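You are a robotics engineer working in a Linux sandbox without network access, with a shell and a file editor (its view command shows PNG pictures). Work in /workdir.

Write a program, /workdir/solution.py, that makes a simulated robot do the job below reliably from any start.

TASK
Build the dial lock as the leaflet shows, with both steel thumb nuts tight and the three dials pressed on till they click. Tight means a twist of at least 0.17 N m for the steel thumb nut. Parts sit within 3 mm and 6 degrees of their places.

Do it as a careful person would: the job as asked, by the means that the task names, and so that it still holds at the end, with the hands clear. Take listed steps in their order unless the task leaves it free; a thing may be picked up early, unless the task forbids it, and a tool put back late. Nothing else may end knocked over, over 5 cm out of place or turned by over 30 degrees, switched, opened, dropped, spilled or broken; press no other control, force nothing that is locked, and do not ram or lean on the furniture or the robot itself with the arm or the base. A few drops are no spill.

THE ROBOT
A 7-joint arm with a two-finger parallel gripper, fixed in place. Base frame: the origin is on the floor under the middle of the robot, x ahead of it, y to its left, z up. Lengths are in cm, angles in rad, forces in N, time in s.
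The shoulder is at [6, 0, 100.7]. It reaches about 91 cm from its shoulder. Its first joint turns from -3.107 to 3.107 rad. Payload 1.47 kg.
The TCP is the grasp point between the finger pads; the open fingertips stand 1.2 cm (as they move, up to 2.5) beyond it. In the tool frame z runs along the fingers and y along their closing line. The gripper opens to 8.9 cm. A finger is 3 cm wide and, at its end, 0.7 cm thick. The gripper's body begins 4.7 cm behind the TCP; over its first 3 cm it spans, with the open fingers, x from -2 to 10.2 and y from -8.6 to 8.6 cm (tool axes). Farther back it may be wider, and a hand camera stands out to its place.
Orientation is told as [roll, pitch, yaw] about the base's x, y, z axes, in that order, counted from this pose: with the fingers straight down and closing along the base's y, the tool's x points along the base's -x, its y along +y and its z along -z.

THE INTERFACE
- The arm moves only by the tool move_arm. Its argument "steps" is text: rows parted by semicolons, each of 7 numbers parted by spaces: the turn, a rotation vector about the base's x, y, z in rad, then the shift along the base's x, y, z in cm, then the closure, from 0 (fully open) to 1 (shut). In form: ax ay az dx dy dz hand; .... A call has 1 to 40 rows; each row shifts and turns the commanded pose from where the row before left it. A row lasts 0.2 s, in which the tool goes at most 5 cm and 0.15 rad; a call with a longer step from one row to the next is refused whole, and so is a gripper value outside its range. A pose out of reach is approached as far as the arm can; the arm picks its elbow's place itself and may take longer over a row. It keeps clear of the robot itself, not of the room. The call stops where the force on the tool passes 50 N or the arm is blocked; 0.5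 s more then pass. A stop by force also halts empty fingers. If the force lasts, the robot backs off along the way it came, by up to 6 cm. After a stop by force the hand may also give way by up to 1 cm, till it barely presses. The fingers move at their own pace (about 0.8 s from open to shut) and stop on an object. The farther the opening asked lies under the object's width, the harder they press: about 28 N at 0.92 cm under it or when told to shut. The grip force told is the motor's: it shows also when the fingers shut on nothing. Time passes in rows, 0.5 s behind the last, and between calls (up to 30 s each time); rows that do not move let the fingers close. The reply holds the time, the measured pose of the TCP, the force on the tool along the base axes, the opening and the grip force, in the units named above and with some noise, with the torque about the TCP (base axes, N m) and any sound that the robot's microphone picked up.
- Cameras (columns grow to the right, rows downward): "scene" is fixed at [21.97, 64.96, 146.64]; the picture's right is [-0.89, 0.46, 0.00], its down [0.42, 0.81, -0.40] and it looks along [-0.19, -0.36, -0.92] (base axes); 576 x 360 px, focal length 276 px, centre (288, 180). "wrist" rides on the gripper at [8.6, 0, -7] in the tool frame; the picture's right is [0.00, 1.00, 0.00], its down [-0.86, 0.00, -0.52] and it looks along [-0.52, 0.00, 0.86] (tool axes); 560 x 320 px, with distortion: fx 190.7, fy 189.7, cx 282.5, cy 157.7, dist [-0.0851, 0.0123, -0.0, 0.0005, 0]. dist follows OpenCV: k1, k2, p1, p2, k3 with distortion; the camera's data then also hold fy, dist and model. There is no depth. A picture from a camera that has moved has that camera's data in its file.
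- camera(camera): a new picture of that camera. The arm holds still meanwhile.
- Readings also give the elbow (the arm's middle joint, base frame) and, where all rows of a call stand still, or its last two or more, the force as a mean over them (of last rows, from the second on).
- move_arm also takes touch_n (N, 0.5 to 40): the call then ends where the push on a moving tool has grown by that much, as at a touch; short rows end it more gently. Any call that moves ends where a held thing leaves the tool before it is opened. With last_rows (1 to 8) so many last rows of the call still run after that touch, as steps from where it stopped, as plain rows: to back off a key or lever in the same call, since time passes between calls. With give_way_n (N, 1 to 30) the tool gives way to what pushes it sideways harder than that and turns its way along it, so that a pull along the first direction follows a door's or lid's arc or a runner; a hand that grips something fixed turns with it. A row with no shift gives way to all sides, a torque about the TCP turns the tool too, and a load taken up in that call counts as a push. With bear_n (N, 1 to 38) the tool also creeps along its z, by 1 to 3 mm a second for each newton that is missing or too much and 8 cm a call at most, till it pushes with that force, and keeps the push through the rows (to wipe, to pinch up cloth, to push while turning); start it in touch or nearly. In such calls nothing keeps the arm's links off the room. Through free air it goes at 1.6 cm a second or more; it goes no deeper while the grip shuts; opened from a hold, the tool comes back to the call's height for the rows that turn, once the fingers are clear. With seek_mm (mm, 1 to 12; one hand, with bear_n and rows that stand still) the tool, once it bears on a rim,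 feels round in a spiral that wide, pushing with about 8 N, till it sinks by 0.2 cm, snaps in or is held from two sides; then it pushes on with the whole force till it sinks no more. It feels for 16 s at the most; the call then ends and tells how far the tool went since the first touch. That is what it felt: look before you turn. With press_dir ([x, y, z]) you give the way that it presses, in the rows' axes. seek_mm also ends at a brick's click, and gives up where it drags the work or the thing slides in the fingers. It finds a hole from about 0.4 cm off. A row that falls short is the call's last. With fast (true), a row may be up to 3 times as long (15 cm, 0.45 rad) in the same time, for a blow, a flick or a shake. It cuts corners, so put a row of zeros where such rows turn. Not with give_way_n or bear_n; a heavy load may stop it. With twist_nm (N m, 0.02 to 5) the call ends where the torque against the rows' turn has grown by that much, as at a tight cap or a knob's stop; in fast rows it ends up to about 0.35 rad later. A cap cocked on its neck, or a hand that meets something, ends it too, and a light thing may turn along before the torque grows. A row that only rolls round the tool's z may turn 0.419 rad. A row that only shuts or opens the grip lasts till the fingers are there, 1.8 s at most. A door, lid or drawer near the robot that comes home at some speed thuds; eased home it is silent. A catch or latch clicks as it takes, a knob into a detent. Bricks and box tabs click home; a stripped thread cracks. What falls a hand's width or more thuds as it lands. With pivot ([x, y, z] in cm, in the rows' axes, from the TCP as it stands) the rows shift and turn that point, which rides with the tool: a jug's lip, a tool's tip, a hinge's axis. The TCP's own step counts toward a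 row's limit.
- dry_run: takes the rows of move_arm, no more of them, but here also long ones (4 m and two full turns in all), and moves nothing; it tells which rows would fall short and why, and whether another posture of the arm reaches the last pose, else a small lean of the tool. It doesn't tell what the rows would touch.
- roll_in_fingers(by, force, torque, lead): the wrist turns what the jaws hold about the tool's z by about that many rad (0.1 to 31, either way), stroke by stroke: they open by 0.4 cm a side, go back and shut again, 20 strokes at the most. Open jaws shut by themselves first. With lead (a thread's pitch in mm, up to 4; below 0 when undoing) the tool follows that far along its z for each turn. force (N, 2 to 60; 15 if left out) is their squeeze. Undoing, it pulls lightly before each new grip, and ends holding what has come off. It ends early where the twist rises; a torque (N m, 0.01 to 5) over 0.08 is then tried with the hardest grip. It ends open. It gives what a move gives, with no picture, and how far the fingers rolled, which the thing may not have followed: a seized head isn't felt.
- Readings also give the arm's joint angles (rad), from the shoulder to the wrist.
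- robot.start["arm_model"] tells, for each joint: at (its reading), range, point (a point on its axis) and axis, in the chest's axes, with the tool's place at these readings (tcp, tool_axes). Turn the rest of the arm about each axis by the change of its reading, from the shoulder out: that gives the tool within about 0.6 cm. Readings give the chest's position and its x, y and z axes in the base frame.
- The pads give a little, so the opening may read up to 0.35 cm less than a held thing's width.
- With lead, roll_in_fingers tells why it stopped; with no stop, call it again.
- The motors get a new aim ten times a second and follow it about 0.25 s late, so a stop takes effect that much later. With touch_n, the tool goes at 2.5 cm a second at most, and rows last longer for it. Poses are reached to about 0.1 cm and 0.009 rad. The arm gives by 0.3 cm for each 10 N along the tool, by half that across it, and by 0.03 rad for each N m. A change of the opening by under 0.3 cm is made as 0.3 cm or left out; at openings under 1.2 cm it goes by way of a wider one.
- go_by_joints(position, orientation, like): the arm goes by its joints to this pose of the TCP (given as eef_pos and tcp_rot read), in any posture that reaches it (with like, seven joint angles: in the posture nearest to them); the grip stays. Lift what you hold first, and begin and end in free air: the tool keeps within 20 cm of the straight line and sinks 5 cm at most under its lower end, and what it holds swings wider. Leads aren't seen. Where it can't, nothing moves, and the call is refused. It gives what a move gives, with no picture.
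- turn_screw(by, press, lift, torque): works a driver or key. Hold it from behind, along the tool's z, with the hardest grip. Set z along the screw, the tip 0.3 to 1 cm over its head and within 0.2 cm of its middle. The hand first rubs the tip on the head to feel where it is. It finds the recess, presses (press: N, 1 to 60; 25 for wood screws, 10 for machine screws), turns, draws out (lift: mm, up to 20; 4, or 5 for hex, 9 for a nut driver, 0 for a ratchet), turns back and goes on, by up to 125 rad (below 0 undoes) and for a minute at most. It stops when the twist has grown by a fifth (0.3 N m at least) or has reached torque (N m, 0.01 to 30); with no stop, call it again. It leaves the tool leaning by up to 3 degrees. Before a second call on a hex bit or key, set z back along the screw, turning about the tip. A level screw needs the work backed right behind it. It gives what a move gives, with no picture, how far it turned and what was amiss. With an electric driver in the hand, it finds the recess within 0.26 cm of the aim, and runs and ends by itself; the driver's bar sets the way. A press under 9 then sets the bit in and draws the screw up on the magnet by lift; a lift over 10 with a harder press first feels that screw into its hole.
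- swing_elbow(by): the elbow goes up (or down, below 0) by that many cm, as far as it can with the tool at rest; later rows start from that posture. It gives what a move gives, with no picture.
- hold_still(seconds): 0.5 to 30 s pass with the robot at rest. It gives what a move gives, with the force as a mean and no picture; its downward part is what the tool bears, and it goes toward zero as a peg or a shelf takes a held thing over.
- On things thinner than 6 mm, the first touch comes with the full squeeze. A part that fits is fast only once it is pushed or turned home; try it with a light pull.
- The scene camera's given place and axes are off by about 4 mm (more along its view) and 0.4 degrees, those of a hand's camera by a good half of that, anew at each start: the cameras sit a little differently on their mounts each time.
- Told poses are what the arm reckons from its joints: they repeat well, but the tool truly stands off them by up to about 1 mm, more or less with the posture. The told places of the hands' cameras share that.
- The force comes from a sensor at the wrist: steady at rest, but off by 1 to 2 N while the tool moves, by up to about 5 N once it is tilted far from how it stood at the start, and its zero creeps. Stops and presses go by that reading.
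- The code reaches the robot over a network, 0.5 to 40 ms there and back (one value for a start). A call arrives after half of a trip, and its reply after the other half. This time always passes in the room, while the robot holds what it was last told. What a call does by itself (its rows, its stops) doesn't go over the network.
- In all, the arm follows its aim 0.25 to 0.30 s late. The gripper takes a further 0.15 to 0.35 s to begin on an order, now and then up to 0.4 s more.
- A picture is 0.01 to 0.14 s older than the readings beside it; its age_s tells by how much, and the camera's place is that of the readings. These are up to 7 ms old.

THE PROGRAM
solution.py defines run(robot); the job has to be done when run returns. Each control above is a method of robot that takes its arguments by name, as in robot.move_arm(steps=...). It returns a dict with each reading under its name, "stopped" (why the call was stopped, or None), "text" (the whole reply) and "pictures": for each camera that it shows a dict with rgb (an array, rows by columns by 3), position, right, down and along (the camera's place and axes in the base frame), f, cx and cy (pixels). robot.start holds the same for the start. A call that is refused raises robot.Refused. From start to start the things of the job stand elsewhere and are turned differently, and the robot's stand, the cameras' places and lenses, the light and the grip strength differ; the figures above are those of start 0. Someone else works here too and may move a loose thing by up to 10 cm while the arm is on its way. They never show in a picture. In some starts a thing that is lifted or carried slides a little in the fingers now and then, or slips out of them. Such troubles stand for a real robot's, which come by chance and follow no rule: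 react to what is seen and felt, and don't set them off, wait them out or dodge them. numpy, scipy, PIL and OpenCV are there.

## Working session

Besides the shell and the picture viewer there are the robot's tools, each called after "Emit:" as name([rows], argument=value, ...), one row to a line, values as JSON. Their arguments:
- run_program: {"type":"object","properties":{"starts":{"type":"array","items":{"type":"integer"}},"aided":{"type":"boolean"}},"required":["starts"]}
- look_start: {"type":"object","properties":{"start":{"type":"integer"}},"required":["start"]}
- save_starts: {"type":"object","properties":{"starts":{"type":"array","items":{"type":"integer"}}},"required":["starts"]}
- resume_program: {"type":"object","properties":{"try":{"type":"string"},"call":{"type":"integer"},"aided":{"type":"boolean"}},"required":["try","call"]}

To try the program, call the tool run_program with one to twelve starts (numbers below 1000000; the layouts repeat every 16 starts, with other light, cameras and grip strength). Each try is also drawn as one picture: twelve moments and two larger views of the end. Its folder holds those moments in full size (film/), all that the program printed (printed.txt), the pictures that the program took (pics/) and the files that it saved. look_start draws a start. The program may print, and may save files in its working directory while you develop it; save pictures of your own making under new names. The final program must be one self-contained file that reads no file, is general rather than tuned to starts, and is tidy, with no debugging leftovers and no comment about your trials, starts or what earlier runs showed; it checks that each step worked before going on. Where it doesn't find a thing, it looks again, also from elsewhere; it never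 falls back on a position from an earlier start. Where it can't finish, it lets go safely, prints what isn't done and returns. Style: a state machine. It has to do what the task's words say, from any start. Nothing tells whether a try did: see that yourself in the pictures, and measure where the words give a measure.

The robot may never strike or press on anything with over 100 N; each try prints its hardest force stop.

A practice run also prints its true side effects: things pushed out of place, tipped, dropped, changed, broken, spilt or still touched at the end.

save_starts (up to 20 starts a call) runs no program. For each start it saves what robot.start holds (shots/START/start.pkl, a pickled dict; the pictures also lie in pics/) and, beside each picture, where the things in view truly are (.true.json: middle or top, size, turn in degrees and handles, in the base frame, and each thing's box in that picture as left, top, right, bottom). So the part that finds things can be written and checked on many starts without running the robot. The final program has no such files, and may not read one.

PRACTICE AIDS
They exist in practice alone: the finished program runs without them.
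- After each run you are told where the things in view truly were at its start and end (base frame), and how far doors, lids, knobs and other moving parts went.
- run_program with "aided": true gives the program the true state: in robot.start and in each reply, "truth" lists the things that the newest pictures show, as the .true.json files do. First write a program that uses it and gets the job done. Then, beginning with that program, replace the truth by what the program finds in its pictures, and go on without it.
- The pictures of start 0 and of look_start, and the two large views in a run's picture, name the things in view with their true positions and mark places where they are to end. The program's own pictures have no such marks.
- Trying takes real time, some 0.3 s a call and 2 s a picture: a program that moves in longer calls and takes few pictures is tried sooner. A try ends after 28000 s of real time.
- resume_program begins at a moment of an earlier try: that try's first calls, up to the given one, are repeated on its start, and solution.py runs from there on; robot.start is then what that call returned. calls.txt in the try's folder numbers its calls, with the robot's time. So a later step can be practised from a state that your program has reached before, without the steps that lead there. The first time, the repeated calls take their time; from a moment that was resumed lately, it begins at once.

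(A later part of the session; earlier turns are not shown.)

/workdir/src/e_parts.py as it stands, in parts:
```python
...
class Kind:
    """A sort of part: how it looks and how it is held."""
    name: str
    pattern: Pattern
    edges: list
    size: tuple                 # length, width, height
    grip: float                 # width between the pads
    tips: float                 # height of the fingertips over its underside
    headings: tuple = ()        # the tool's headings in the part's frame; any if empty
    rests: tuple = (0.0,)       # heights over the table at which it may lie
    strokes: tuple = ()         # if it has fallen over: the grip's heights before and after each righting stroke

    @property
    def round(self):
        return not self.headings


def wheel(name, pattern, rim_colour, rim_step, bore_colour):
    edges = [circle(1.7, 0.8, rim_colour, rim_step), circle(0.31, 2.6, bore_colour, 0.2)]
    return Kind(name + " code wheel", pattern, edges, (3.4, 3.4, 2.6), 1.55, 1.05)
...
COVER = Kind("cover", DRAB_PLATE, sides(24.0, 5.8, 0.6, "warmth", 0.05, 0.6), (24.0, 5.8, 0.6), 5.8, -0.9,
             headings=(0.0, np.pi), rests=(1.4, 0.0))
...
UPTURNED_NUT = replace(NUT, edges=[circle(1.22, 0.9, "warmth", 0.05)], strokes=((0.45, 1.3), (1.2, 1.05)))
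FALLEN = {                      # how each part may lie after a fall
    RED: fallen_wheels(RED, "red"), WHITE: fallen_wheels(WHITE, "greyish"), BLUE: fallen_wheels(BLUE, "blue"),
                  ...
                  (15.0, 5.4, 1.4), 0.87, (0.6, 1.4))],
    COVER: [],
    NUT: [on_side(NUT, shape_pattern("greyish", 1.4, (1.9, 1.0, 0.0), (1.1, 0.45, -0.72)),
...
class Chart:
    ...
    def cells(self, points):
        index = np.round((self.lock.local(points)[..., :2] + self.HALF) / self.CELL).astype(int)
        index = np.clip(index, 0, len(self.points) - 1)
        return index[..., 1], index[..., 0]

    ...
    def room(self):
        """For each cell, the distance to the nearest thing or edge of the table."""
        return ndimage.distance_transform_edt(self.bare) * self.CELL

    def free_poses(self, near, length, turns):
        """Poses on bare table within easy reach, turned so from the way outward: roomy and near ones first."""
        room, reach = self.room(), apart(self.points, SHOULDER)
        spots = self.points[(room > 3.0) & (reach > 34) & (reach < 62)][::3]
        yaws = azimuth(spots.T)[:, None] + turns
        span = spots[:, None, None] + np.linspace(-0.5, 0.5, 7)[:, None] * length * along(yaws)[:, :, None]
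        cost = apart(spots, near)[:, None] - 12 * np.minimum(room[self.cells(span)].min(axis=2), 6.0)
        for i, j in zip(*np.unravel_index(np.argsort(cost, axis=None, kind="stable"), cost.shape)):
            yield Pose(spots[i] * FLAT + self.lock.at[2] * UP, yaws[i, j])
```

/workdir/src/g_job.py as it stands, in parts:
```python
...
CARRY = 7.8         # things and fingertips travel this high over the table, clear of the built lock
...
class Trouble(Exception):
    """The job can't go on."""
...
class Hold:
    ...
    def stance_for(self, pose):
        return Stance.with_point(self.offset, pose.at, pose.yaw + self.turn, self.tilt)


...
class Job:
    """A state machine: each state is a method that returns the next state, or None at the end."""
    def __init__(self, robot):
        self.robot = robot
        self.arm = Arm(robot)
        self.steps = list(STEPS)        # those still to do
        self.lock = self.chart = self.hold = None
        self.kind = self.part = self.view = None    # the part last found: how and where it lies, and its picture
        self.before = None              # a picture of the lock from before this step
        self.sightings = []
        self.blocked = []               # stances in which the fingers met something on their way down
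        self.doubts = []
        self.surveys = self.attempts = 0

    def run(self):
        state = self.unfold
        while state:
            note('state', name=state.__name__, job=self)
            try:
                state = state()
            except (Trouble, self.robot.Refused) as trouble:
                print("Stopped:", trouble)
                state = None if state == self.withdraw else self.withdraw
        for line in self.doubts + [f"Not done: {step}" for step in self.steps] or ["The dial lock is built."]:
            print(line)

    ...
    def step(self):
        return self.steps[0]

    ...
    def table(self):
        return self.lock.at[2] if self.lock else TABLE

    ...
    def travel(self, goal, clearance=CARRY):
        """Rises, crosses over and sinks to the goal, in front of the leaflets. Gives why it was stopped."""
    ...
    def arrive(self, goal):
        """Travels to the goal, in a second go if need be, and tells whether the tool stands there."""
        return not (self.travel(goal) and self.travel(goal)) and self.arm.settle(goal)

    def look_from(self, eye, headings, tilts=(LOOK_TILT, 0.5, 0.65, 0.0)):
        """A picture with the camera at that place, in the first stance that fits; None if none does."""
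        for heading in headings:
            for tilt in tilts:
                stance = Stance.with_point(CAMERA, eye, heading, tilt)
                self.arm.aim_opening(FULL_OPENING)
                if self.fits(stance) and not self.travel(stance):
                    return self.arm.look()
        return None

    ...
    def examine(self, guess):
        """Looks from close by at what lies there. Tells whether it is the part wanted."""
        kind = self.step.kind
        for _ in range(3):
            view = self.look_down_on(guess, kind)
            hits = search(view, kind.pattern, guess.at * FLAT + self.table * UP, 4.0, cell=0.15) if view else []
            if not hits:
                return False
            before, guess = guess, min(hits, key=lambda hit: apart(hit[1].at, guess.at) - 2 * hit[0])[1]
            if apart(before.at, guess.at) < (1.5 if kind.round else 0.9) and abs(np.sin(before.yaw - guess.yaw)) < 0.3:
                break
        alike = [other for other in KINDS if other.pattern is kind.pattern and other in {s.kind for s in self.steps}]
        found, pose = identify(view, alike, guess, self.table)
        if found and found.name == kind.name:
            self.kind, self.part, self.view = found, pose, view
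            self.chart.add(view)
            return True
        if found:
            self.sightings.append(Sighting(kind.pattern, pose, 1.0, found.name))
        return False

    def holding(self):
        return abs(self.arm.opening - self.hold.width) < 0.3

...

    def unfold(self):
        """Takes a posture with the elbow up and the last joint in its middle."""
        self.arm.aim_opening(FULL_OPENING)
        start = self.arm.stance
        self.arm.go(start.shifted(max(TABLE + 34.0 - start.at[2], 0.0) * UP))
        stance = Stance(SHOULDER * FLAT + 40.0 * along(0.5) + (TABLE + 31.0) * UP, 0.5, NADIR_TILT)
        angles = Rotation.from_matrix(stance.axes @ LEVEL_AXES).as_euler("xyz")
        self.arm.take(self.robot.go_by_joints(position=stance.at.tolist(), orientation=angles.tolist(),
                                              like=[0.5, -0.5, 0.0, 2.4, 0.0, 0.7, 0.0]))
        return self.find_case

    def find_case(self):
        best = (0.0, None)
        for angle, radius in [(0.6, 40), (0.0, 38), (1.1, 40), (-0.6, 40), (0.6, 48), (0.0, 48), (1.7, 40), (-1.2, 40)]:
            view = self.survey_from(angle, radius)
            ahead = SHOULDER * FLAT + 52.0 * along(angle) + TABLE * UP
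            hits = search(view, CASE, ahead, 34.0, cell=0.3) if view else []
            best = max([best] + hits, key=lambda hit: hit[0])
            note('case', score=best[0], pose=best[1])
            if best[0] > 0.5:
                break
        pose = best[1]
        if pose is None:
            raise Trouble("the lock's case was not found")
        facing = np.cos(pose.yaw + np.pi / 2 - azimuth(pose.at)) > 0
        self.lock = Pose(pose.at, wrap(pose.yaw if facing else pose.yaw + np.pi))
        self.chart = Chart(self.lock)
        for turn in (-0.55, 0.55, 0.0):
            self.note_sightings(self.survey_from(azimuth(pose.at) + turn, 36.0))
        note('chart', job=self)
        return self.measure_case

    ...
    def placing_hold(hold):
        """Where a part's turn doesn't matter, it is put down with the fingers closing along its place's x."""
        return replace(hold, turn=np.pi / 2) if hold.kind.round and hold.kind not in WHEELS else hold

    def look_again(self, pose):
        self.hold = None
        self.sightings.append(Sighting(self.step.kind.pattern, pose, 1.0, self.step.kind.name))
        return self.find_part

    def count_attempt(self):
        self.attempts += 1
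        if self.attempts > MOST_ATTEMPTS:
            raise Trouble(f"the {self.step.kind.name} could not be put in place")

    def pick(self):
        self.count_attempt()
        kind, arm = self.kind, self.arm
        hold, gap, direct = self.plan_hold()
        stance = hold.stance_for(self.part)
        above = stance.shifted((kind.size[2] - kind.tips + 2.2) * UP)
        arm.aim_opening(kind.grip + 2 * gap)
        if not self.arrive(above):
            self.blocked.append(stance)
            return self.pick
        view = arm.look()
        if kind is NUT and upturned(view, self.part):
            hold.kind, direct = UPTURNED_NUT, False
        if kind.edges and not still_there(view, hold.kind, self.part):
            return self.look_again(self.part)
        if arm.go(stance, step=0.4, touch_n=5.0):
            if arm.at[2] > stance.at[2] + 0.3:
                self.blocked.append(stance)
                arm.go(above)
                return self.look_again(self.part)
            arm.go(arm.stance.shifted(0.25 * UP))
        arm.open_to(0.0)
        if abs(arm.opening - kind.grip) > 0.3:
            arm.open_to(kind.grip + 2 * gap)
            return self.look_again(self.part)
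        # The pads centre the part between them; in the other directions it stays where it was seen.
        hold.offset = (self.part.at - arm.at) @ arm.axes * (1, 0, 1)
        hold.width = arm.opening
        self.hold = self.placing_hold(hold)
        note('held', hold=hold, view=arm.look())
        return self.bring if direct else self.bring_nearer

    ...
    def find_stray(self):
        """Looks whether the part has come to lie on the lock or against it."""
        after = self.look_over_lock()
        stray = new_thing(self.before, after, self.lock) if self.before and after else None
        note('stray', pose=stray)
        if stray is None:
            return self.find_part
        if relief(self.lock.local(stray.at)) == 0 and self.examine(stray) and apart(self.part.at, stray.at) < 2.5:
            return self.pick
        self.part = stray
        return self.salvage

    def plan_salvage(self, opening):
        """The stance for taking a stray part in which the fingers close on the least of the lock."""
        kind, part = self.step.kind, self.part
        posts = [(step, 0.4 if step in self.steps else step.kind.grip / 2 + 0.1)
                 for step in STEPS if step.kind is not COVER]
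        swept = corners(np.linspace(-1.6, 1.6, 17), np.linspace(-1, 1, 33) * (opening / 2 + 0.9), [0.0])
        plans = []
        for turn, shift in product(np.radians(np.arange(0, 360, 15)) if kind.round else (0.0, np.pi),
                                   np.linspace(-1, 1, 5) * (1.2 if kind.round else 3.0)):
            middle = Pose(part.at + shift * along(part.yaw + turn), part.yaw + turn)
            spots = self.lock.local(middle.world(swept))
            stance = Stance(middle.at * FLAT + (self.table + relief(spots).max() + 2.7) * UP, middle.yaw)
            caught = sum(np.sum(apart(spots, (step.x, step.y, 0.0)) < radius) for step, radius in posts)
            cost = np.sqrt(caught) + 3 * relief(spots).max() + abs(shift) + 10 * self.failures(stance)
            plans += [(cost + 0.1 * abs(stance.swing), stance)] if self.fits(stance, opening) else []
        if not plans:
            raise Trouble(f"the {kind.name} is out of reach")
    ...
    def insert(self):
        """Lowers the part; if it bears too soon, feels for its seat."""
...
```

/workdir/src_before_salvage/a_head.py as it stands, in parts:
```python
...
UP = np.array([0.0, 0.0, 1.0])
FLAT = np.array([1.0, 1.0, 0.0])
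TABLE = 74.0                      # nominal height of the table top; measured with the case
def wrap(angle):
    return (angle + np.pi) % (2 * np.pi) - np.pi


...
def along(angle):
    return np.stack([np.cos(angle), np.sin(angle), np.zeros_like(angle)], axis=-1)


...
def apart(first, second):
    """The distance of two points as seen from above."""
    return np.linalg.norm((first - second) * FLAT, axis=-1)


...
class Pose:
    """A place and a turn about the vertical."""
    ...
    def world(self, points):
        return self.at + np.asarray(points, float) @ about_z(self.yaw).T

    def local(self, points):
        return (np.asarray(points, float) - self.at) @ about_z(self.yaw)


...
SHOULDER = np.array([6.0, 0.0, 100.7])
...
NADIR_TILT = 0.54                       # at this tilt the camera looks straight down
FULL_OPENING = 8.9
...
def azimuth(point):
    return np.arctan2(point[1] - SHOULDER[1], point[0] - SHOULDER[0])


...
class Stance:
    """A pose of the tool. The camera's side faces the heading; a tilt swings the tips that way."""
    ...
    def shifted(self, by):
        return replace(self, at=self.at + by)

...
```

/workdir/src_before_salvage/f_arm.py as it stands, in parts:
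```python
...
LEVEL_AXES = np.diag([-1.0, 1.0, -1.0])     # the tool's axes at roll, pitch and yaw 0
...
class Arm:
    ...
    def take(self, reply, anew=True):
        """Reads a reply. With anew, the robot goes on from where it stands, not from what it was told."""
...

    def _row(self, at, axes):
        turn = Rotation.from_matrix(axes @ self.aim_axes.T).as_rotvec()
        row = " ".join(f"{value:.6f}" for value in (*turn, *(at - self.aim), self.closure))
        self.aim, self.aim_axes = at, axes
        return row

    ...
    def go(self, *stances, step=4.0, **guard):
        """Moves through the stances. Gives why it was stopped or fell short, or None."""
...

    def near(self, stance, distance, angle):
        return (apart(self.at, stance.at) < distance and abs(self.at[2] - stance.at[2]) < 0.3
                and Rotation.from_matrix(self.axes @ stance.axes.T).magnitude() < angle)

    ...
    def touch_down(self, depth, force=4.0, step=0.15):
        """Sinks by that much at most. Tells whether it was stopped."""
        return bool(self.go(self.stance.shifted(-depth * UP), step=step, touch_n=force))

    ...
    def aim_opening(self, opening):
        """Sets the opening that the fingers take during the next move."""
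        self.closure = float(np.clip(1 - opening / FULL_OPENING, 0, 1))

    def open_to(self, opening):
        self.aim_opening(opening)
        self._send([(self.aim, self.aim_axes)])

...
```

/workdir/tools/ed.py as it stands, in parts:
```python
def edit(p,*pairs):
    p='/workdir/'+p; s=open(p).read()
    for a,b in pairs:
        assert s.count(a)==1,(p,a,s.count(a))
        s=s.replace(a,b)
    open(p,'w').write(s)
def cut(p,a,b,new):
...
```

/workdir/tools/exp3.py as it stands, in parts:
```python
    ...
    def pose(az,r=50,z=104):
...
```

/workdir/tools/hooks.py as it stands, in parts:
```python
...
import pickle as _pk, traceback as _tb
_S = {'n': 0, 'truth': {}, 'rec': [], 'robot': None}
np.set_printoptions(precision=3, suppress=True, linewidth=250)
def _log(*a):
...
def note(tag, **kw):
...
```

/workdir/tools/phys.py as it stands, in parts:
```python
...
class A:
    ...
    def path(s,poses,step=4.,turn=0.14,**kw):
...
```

```bash
cd /workdir && python3 - <<'E'
import sys; sys.path.insert(0,'tools')
from ed import *
edit('src/e_parts.py',
('''FALLEN = {                      #''','''LEANING_COVER = replace(COVER, edges=[])
FALLEN = {                      #'''),
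('    COVER: [],','    COVER: [LEANING_COVER],'),
('''        cost = apart(spots, near)[:, None] - 12 * np.minimum(room[self.cells(span)].min(axis=2), 6.0)
''','''        cost = apart(spots, near) + 3 * np.maximum(44 - apart(spots, SHOULDER), 0)
        cost = cost[:, None] - 12 * np.minimum(room[self.cells(span)].min(axis=2), 6.0)
'''))
edit('src/f_arm.py',
('''    def _row(self''','''    @property
    def awry(self):
        """Whether the elbow or the wrist has swung round, so that the joints' ends lie elsewhere than reckoned."""
        angles = self.reply["joint angles"]
        return abs(angles[2]) > 0.8 or abs(angles[4]) > 1.5

    def _row(self'''),
('''    def near(self''','''    def unfold(self, angle):
        """Goes high over the table and takes a posture with the elbow up and the wrist's joints in their middles."""
        start = self.stance
        reach = min(apart(start.at, SHOULDER), 50.0)
        high = SHOULDER * FLAT + reach * along(azimuth(start.at)) + max(TABLE + 34.0, start.at[2]) * UP
        self.go(start.shifted(max(TABLE + 12.0 - start.at[2], 0.0) * UP), Stance(high, start.heading))
        stance = Stance(SHOULDER * FLAT + 40.0 * along(angle) + (TABLE + 31.0) * UP, angle, NADIR_TILT)
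        angles = Rotation.from_matrix(stance.axes @ LEVEL_AXES).as_euler("xyz")
        try:
            self.take(self.robot.go_by_joints(position=stance.at.tolist(), orientation=angles.tolist(),
                                              like=[angle, -0.5, 0.0, 2.4, 0.0, 0.7, 0.0]))
        except self.robot.Refused:
            self.go(stance)

    def near(self'''))
cut('src/g_job.py','    def unfold(self):','    def find_case(self):','')
edit('src/g_job.py',
('state = self.unfold\n','state = self.find_case\n'),
('''    def find_case(self):
''','''    def find_case(self):
        self.arm.aim_opening(FULL_OPENING)
        self.arm.unfold(0.5)
'''),
('''if none does."""
        for heading''','''if none does."""
        if self.arm.awry:
            self.arm.unfold(azimuth(eye))
        for heading'''),
('''        if found and found.name == kind.name:
            self.kind''','''        if found is LEANING_COVER and not self.support(pose):
            return False
        if found and found.name == kind.name:
            self.kind'''),
('''    def holding(self):''','''    def support(self, pose):
        """What a cover that has fallen there may lean on: the lock or the place it came from. None if neither."""
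        near = [other for other in (self.lock, self.rest) if self.rest and np.all(abs(pose.local(other.at)) < (22, 10, 9))]
        return min(near, key=lambda other: abs(pose.local(other.at)[1]), default=None)

    def holding(self):'''),
('''        self.before = None ''','''        self.rest = None                # where the cover was first taken from
        self.before = None '''),
('''        self.count_attempt()
        kind, arm = self.kind, self.arm
''','''        kind, arm = self.kind, self.arm
        if kind is LEANING_COVER:
            return self.drag_cover
        self.count_attempt()
'''),
('''                arm.go(above)
                return self.look_again(self.part)''','''                arm.go(above)
                return self.drag_cover if kind is COVER and self.support(self.part) else self.look_again(self.part)'''),
('''        self.hold = self.placing_hold(hold)
''','''        self.hold = self.placing_hold(hold)
        self.rest = self.rest or (self.part if kind is COVER else None)
'''),
('''        self.part = stray
        return self.salvage
''','''        self.part = stray
        return self.drag_cover if self.step.kind is COVER else self.salvage

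    def drag_cover(self):
        """Draws the cover sideways off what it leans on, with the shut fingertips."""
        self.count_attempt()
        arm, part = self.arm, self.part
        away = np.copysign(5.5, -part.local((self.support(part) or self.lock).at)[1]) * along(part.yaw + np.pi / 2)
        stance = min((Stance(part.at * FLAT + (self.table + CARRY + 2.6) * UP, part.yaw + turn) for turn in (0, np.pi)),
                     key=lambda option: abs(option.swing))
        if not self.chart.table[self.chart.cells(part.at + 1.5 * away)]:
            raise Trouble("the cover can't be freed")
        arm.aim_opening(0.0)
        if self.arrive(stance) and arm.touch_down(CARRY, step=0.3):
            arm.go(arm.stance.shifted(away), step=0.25, bear_n=6.0, touch_n=20.0)
            arm.take(arm.reply)
        note('dragged', by=arm.at - stance.at, force=arm.force)
        return self.look_again(Pose(arm.at, part.yaw))
'''))
E
cat > tools/drop.py <<'E'
# dev: let each part fall once somewhere over the lock (the cover: also beside its rest)
_bring=Job.bring; _seen=[]
def _drop(j):
    n=len(j.steps)
    if _seen.count(n)>=DROP.get(n,0): return _bring(j)
    _seen.append(n); rng=np.random.default_rng(int(abs(j.lock.at.sum())*1000)+n+len(_seen))
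    p=Pose(j.lock.world((rng.uniform(-12,12),rng.uniform(-3.3,3.3),CARRY)),j.lock.yaw+rng.uniform(-.7,.7))
    if n==6:
        a=j.rest; f=rng.uniform(.15,.4) if _seen.count(6)==1 else rng.uniform(.5,.8)
        p=Pose((a.at+f*(j.lock.at-a.at))*FLAT+(j.table+CARRY)*UP,j.lock.yaw+(1-f)*wrap(a.yaw-j.lock.yaw))
    j.travel(j.hold.stance_for(p))
    if j.holding(): j.arm.open_to(j.hold.width+2.5)
    _log('## let fall',j.step.kind.name,np.round(j.lock.local(p.at),1)); j.attempts=1
    return j.dropped
_drop.__name__='bring'; Job.bring=_drop
DROP={6:2,5:1,4:1,3:1,2:1,1:1}
E
sed -i "s/_S = {'n': 0,/_S = {'state': ('', '', 0), 'n': 0,/" tools/hooks.py
python3 tools/build.py tools/drop.py
```

```text
1481 lines
```

Emit:
run_program(starts=[21,24,27,30], aided=true)

```text
start 21: the program ran to its end; ended at 1398 s after 690 calls; force stops 0; side effects: none; picture: runs/033_start21/film.png
truly, at the start (base frame, cm): red code wheel middle [36.6, 34.4, 75.3], turned -156.0 degrees; white code wheel middle [34.0, 60.6, 75.3], turned 126.0 degrees; blue code wheel middle [26.2, 69.4, 75.3], turned -18.0 degrees; locking bar middle [46.1, 49.1, 75.6], turned 137.0 degrees; black lock cover middle [19.3, 43.7, 75.7], turned -35.0 degrees; number dial middle [46.7, 18.3, 74.8], turned -180.0 degrees; number dial middle [36.7, 22.3, 74.8], turned 119.0 degrees; number dial middle [43.4, 30.5, 74.8], turned -40.0 degrees; steel thumb nut middle [65.9, 37.1, 74.7], turned 137.0 degrees; steel thumb nut middle [64.7, 27.6, 74.7], turned 172.0 degrees; cover rest middle [19.3, 43.7, 74.7], turned -35.0 degrees
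truly, at the end (base frame, cm): locking bar middle [40.8, 41.6, 77.8], turned -45.0 degrees; black lock cover middle [42.1, 42.8, 77.8], turned -45.0 degrees; number dial middle [38.7, 47.2, 79.7], turned -158.0 degrees; number dial middle [46.4, 39.4, 79.7], turned 62.0 degrees; number dial middle [42.6, 43.3, 79.7], turned 52.0 degrees; steel thumb nut middle [49.4, 35.4, 78.8], turned 61.0 degrees; steel thumb nut middle [34.7, 50.1, 78.8], turned -43.0 degrees; cover rest middle [17.2, 41.8, 74.7], turned -53.0 degrees
The dial lock is built.

start 24: the program ran to its end; ended at 591 s after 363 calls; force stops 0; side effects: none; picture: runs/033_start24/film.png
truly, at the start (base frame, cm): red code wheel middle [26.8, 65.8, 75.3], turned -157.0 degrees; white code wheel middle [41.3, 31.4, 75.3], turned -32.0 degrees; blue code wheel middle [15.2, 64.4, 75.3], turned 49.0 degrees; locking bar middle [55.8, 13.8, 75.6], turned 56.0 degrees; black lock cover middle [23.0, 38.6, 75.7], turned -43.0 degrees; number dial middle [39.0, 56.0, 74.8], turned 111.0 degrees; number dial middle [52.6, 24.7, 74.8], turned 27.0 degrees; number dial middle [61.0, 32.0, 74.8], turned 90.0 degrees; steel thumb nut middle [58.5, 42.5, 74.7], turned 109.0 degrees; steel thumb nut middle [64.2, 36.5, 74.7], turned 20.0 degrees; cover rest middle [23.0, 38.6, 74.7], turned -43.0 degrees; leaflet middle [67.5, 55.1, 87.3], turned -46.0 degrees
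truly, at the end (base frame, cm): red code wheel middle [38.7, 47.1, 77.5], turned -49.0 degrees; white code wheel middle [42.6, 43.3, 77.5], turned -45.0 degrees; blue code wheel middle [46.5, 39.4, 77.5], turned -45.0 degrees; locking bar middle [40.8, 41.5, 77.8], turned -45.0 degrees; black lock cover middle [34.2, 40.2, 74.3], turned -45.0 degrees; number dial middle [39.0, 56.0, 74.8], turned 111.0 degrees; number dial middle [52.6, 24.7, 74.8], turned 27.0 degrees; number dial middle [61.0, 32.0, 74.8], turned 90.0 degrees; steel thumb nut middle [58.5, 42.5, 74.7], turned 109.0 degrees; steel thumb nut middle [64.2, 36.5, 74.7], turned 20.0 degrees; cover rest middle [21.3, 37.0, 74.7], turned -38.0 degrees
Stopped: the cover could not be put in place
Not done: the cover at X = +0.0 cm
Not done: the steel thumb nut at X = -10.4 cm
Not done: the steel thumb nut at X = +10.4 cm
Not done: the dial at X = -5.5 cm
Not done: the dial at X = +0.0 cm
Not done: the dial at X = +5.5 cm

start 27: the program ran to its end; ended at 565 s after 305 calls; force stops 0; side effects: none; picture: runs/033_start27/film.png
truly, at the start (base frame, cm): red code wheel middle [24.1, 61.5, 75.3], turned -27.0 degrees; white code wheel middle [54.7, 45.1, 75.3], turned 106.0 degrees; blue code wheel middle [41.7, 27.4, 75.3], turned -60.0 degrees; locking bar middle [57.5, 7.1, 75.6], turned 95.0 degrees; black lock cover middle [29.2, 39.9, 75.7], turned -54.0 degrees; number dial middle [71.8, 16.1, 74.8], turned -160.0 degrees; number dial middle [39.3, 17.7, 74.8], turned -13.0 degrees; number dial middle [58.6, 34.9, 74.8], turned -34.0 degrees; steel thumb nut middle [52.6, 21.2, 74.7], turned 97.0 degrees; steel thumb nut middle [69.9, 23.0, 74.7], turned 114.0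 degrees
truly, at the end (base frame, cm): red code wheel middle [45.8, 40.1, 77.5], turned -47.0 degrees; white code wheel middle [49.6, 36.2, 77.5], turned -50.0 degrees; blue code wheel middle [53.5, 32.3, 77.5], turned -43.0 degrees; locking bar middle [47.9, 34.5, 77.8], turned -45.0 degrees; black lock cover middle [36.7, 39.7, 75.5], turned -45.0 degrees; number dial middle [71.8, 16.1, 74.8], turned -160.0 degrees; number dial middle [39.3, 17.7, 74.8], turned -13.0 degrees; number dial middle [58.6, 34.9, 74.8], turned -34.0 degrees; steel thumb nut middle [52.6, 21.2, 74.7], turned 97.0 degrees; steel thumb nut middle [69.9, 23.0, 74.7], turned 114.0 degrees; cover rest middle [29.2, 39.8, 74.7], turned -55.0 degrees
Stopped: the cover could not be put in place
Not done: the cover at X = +0.0 cm
Not done: the steel thumb nut at X = -10.4 cm
Not done: the steel thumb nut at X = +10.4 cm
Not done: the dial at X = -5.5 cm
Not done: the dial at X = +0.0 cm
Not done: the dial at X = +5.5 cm

start 30: the program ran to its end; ended at 588 s after 328 calls; force stops 0; side effects: none; picture: runs/033_start30/film.png
truly, at the start (base frame, cm): red code wheel middle [43.2, -1.2, 75.3], turned 64.0 degrees; white code wheel middle [57.1, 21.1, 75.3], turned 74.0 degrees; blue code wheel middle [57.3, -0.2, 75.3], turned 11.0 degrees; locking bar middle [32.2, -22.7, 75.6], turned 32.0 degrees; black lock cover middle [40.9, 20.3, 75.7], turned -90.0 degrees; number dial middle [44.8, -21.6, 74.8], turned -49.0 degrees; number dial middle [32.9, 6.4, 74.8], turned -46.0 degrees; number dial middle [52.3, -21.5, 74.8], turned -150.0 degrees; steel thumb nut middle [41.4, -7.4, 74.7], turned 38.0 degrees; steel thumb nut middle [57.4, -7.8, 74.7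], turned 170.0 degrees; leaflet middle [77.0, -4.5, 87.3], turned -74.0 degrees; cover rest middle [40.9, 20.3, 74.7], turned -90.0 degrees
truly, at the end (base frame, cm): red code wheel middle [50.7, 6.0, 77.5], turned -90.0 degrees; white code wheel middle [50.7, 0.5, 77.5], turned -91.0 degrees; blue code wheel middle [50.7, -5.0, 77.5], turned -89.0 degrees; locking bar middle [48.2, 0.5, 77.8], turned -90.0 degrees; black lock cover middle [45.7, 16.3, 75.9], turned -118.0 degrees; number dial middle [44.8, -21.6, 74.8], turned -49.0 degrees; number dial middle [32.9, 6.4, 74.8], turned -46.0 degrees; number dial middle [52.3, -21.5, 74.8], turned -150.0 degrees; steel thumb nut middle [41.4, -7.4, 74.7], turned 38.0 degrees; steel thumb nut middle [57.4, -7.8, 74.7], turned 170.0 degrees; cover rest middle [40.8, 20.5, 74.7], turned -89.0 degrees; leaflet middle [77.0, -4.5, 87.3], turned -74.0 degrees
Stopped: the cover could not be put in place
Not done: the cover at X = +0.0 cm
Not done: the steel thumb nut at X = -10.4 cm
Not done: the steel thumb nut at X = +10.4 cm
Not done: the dial at X = -5.5 cm
Not done: the dial at X = +0.0 cm
Not done: the dial at X = +5.5 cm
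```

```bash
cd /workdir && ls && ls runs | tail -20 && wc -l src/*.py
```

```text
pics
runs
shots
solution.py
src
src_before_salvage
start0
tools
view
030_start20
030_start9
031_start17
031_start21
031_start22
031_start23
031_start24
031_start26
031_start27
031_start29
031_start30
031_start31
032_start21
032_start24
032_start27
032_start30
033_start21
033_start24
033_start27
033_start30
  121 src/a_head.py
   99 src/b_view.py
   82 src/c_search.py
  103 src/d_fit.py
  237 src/e_parts.py
  160 src/f_arm.py
  590 src/g_job.py
 1392 total
```

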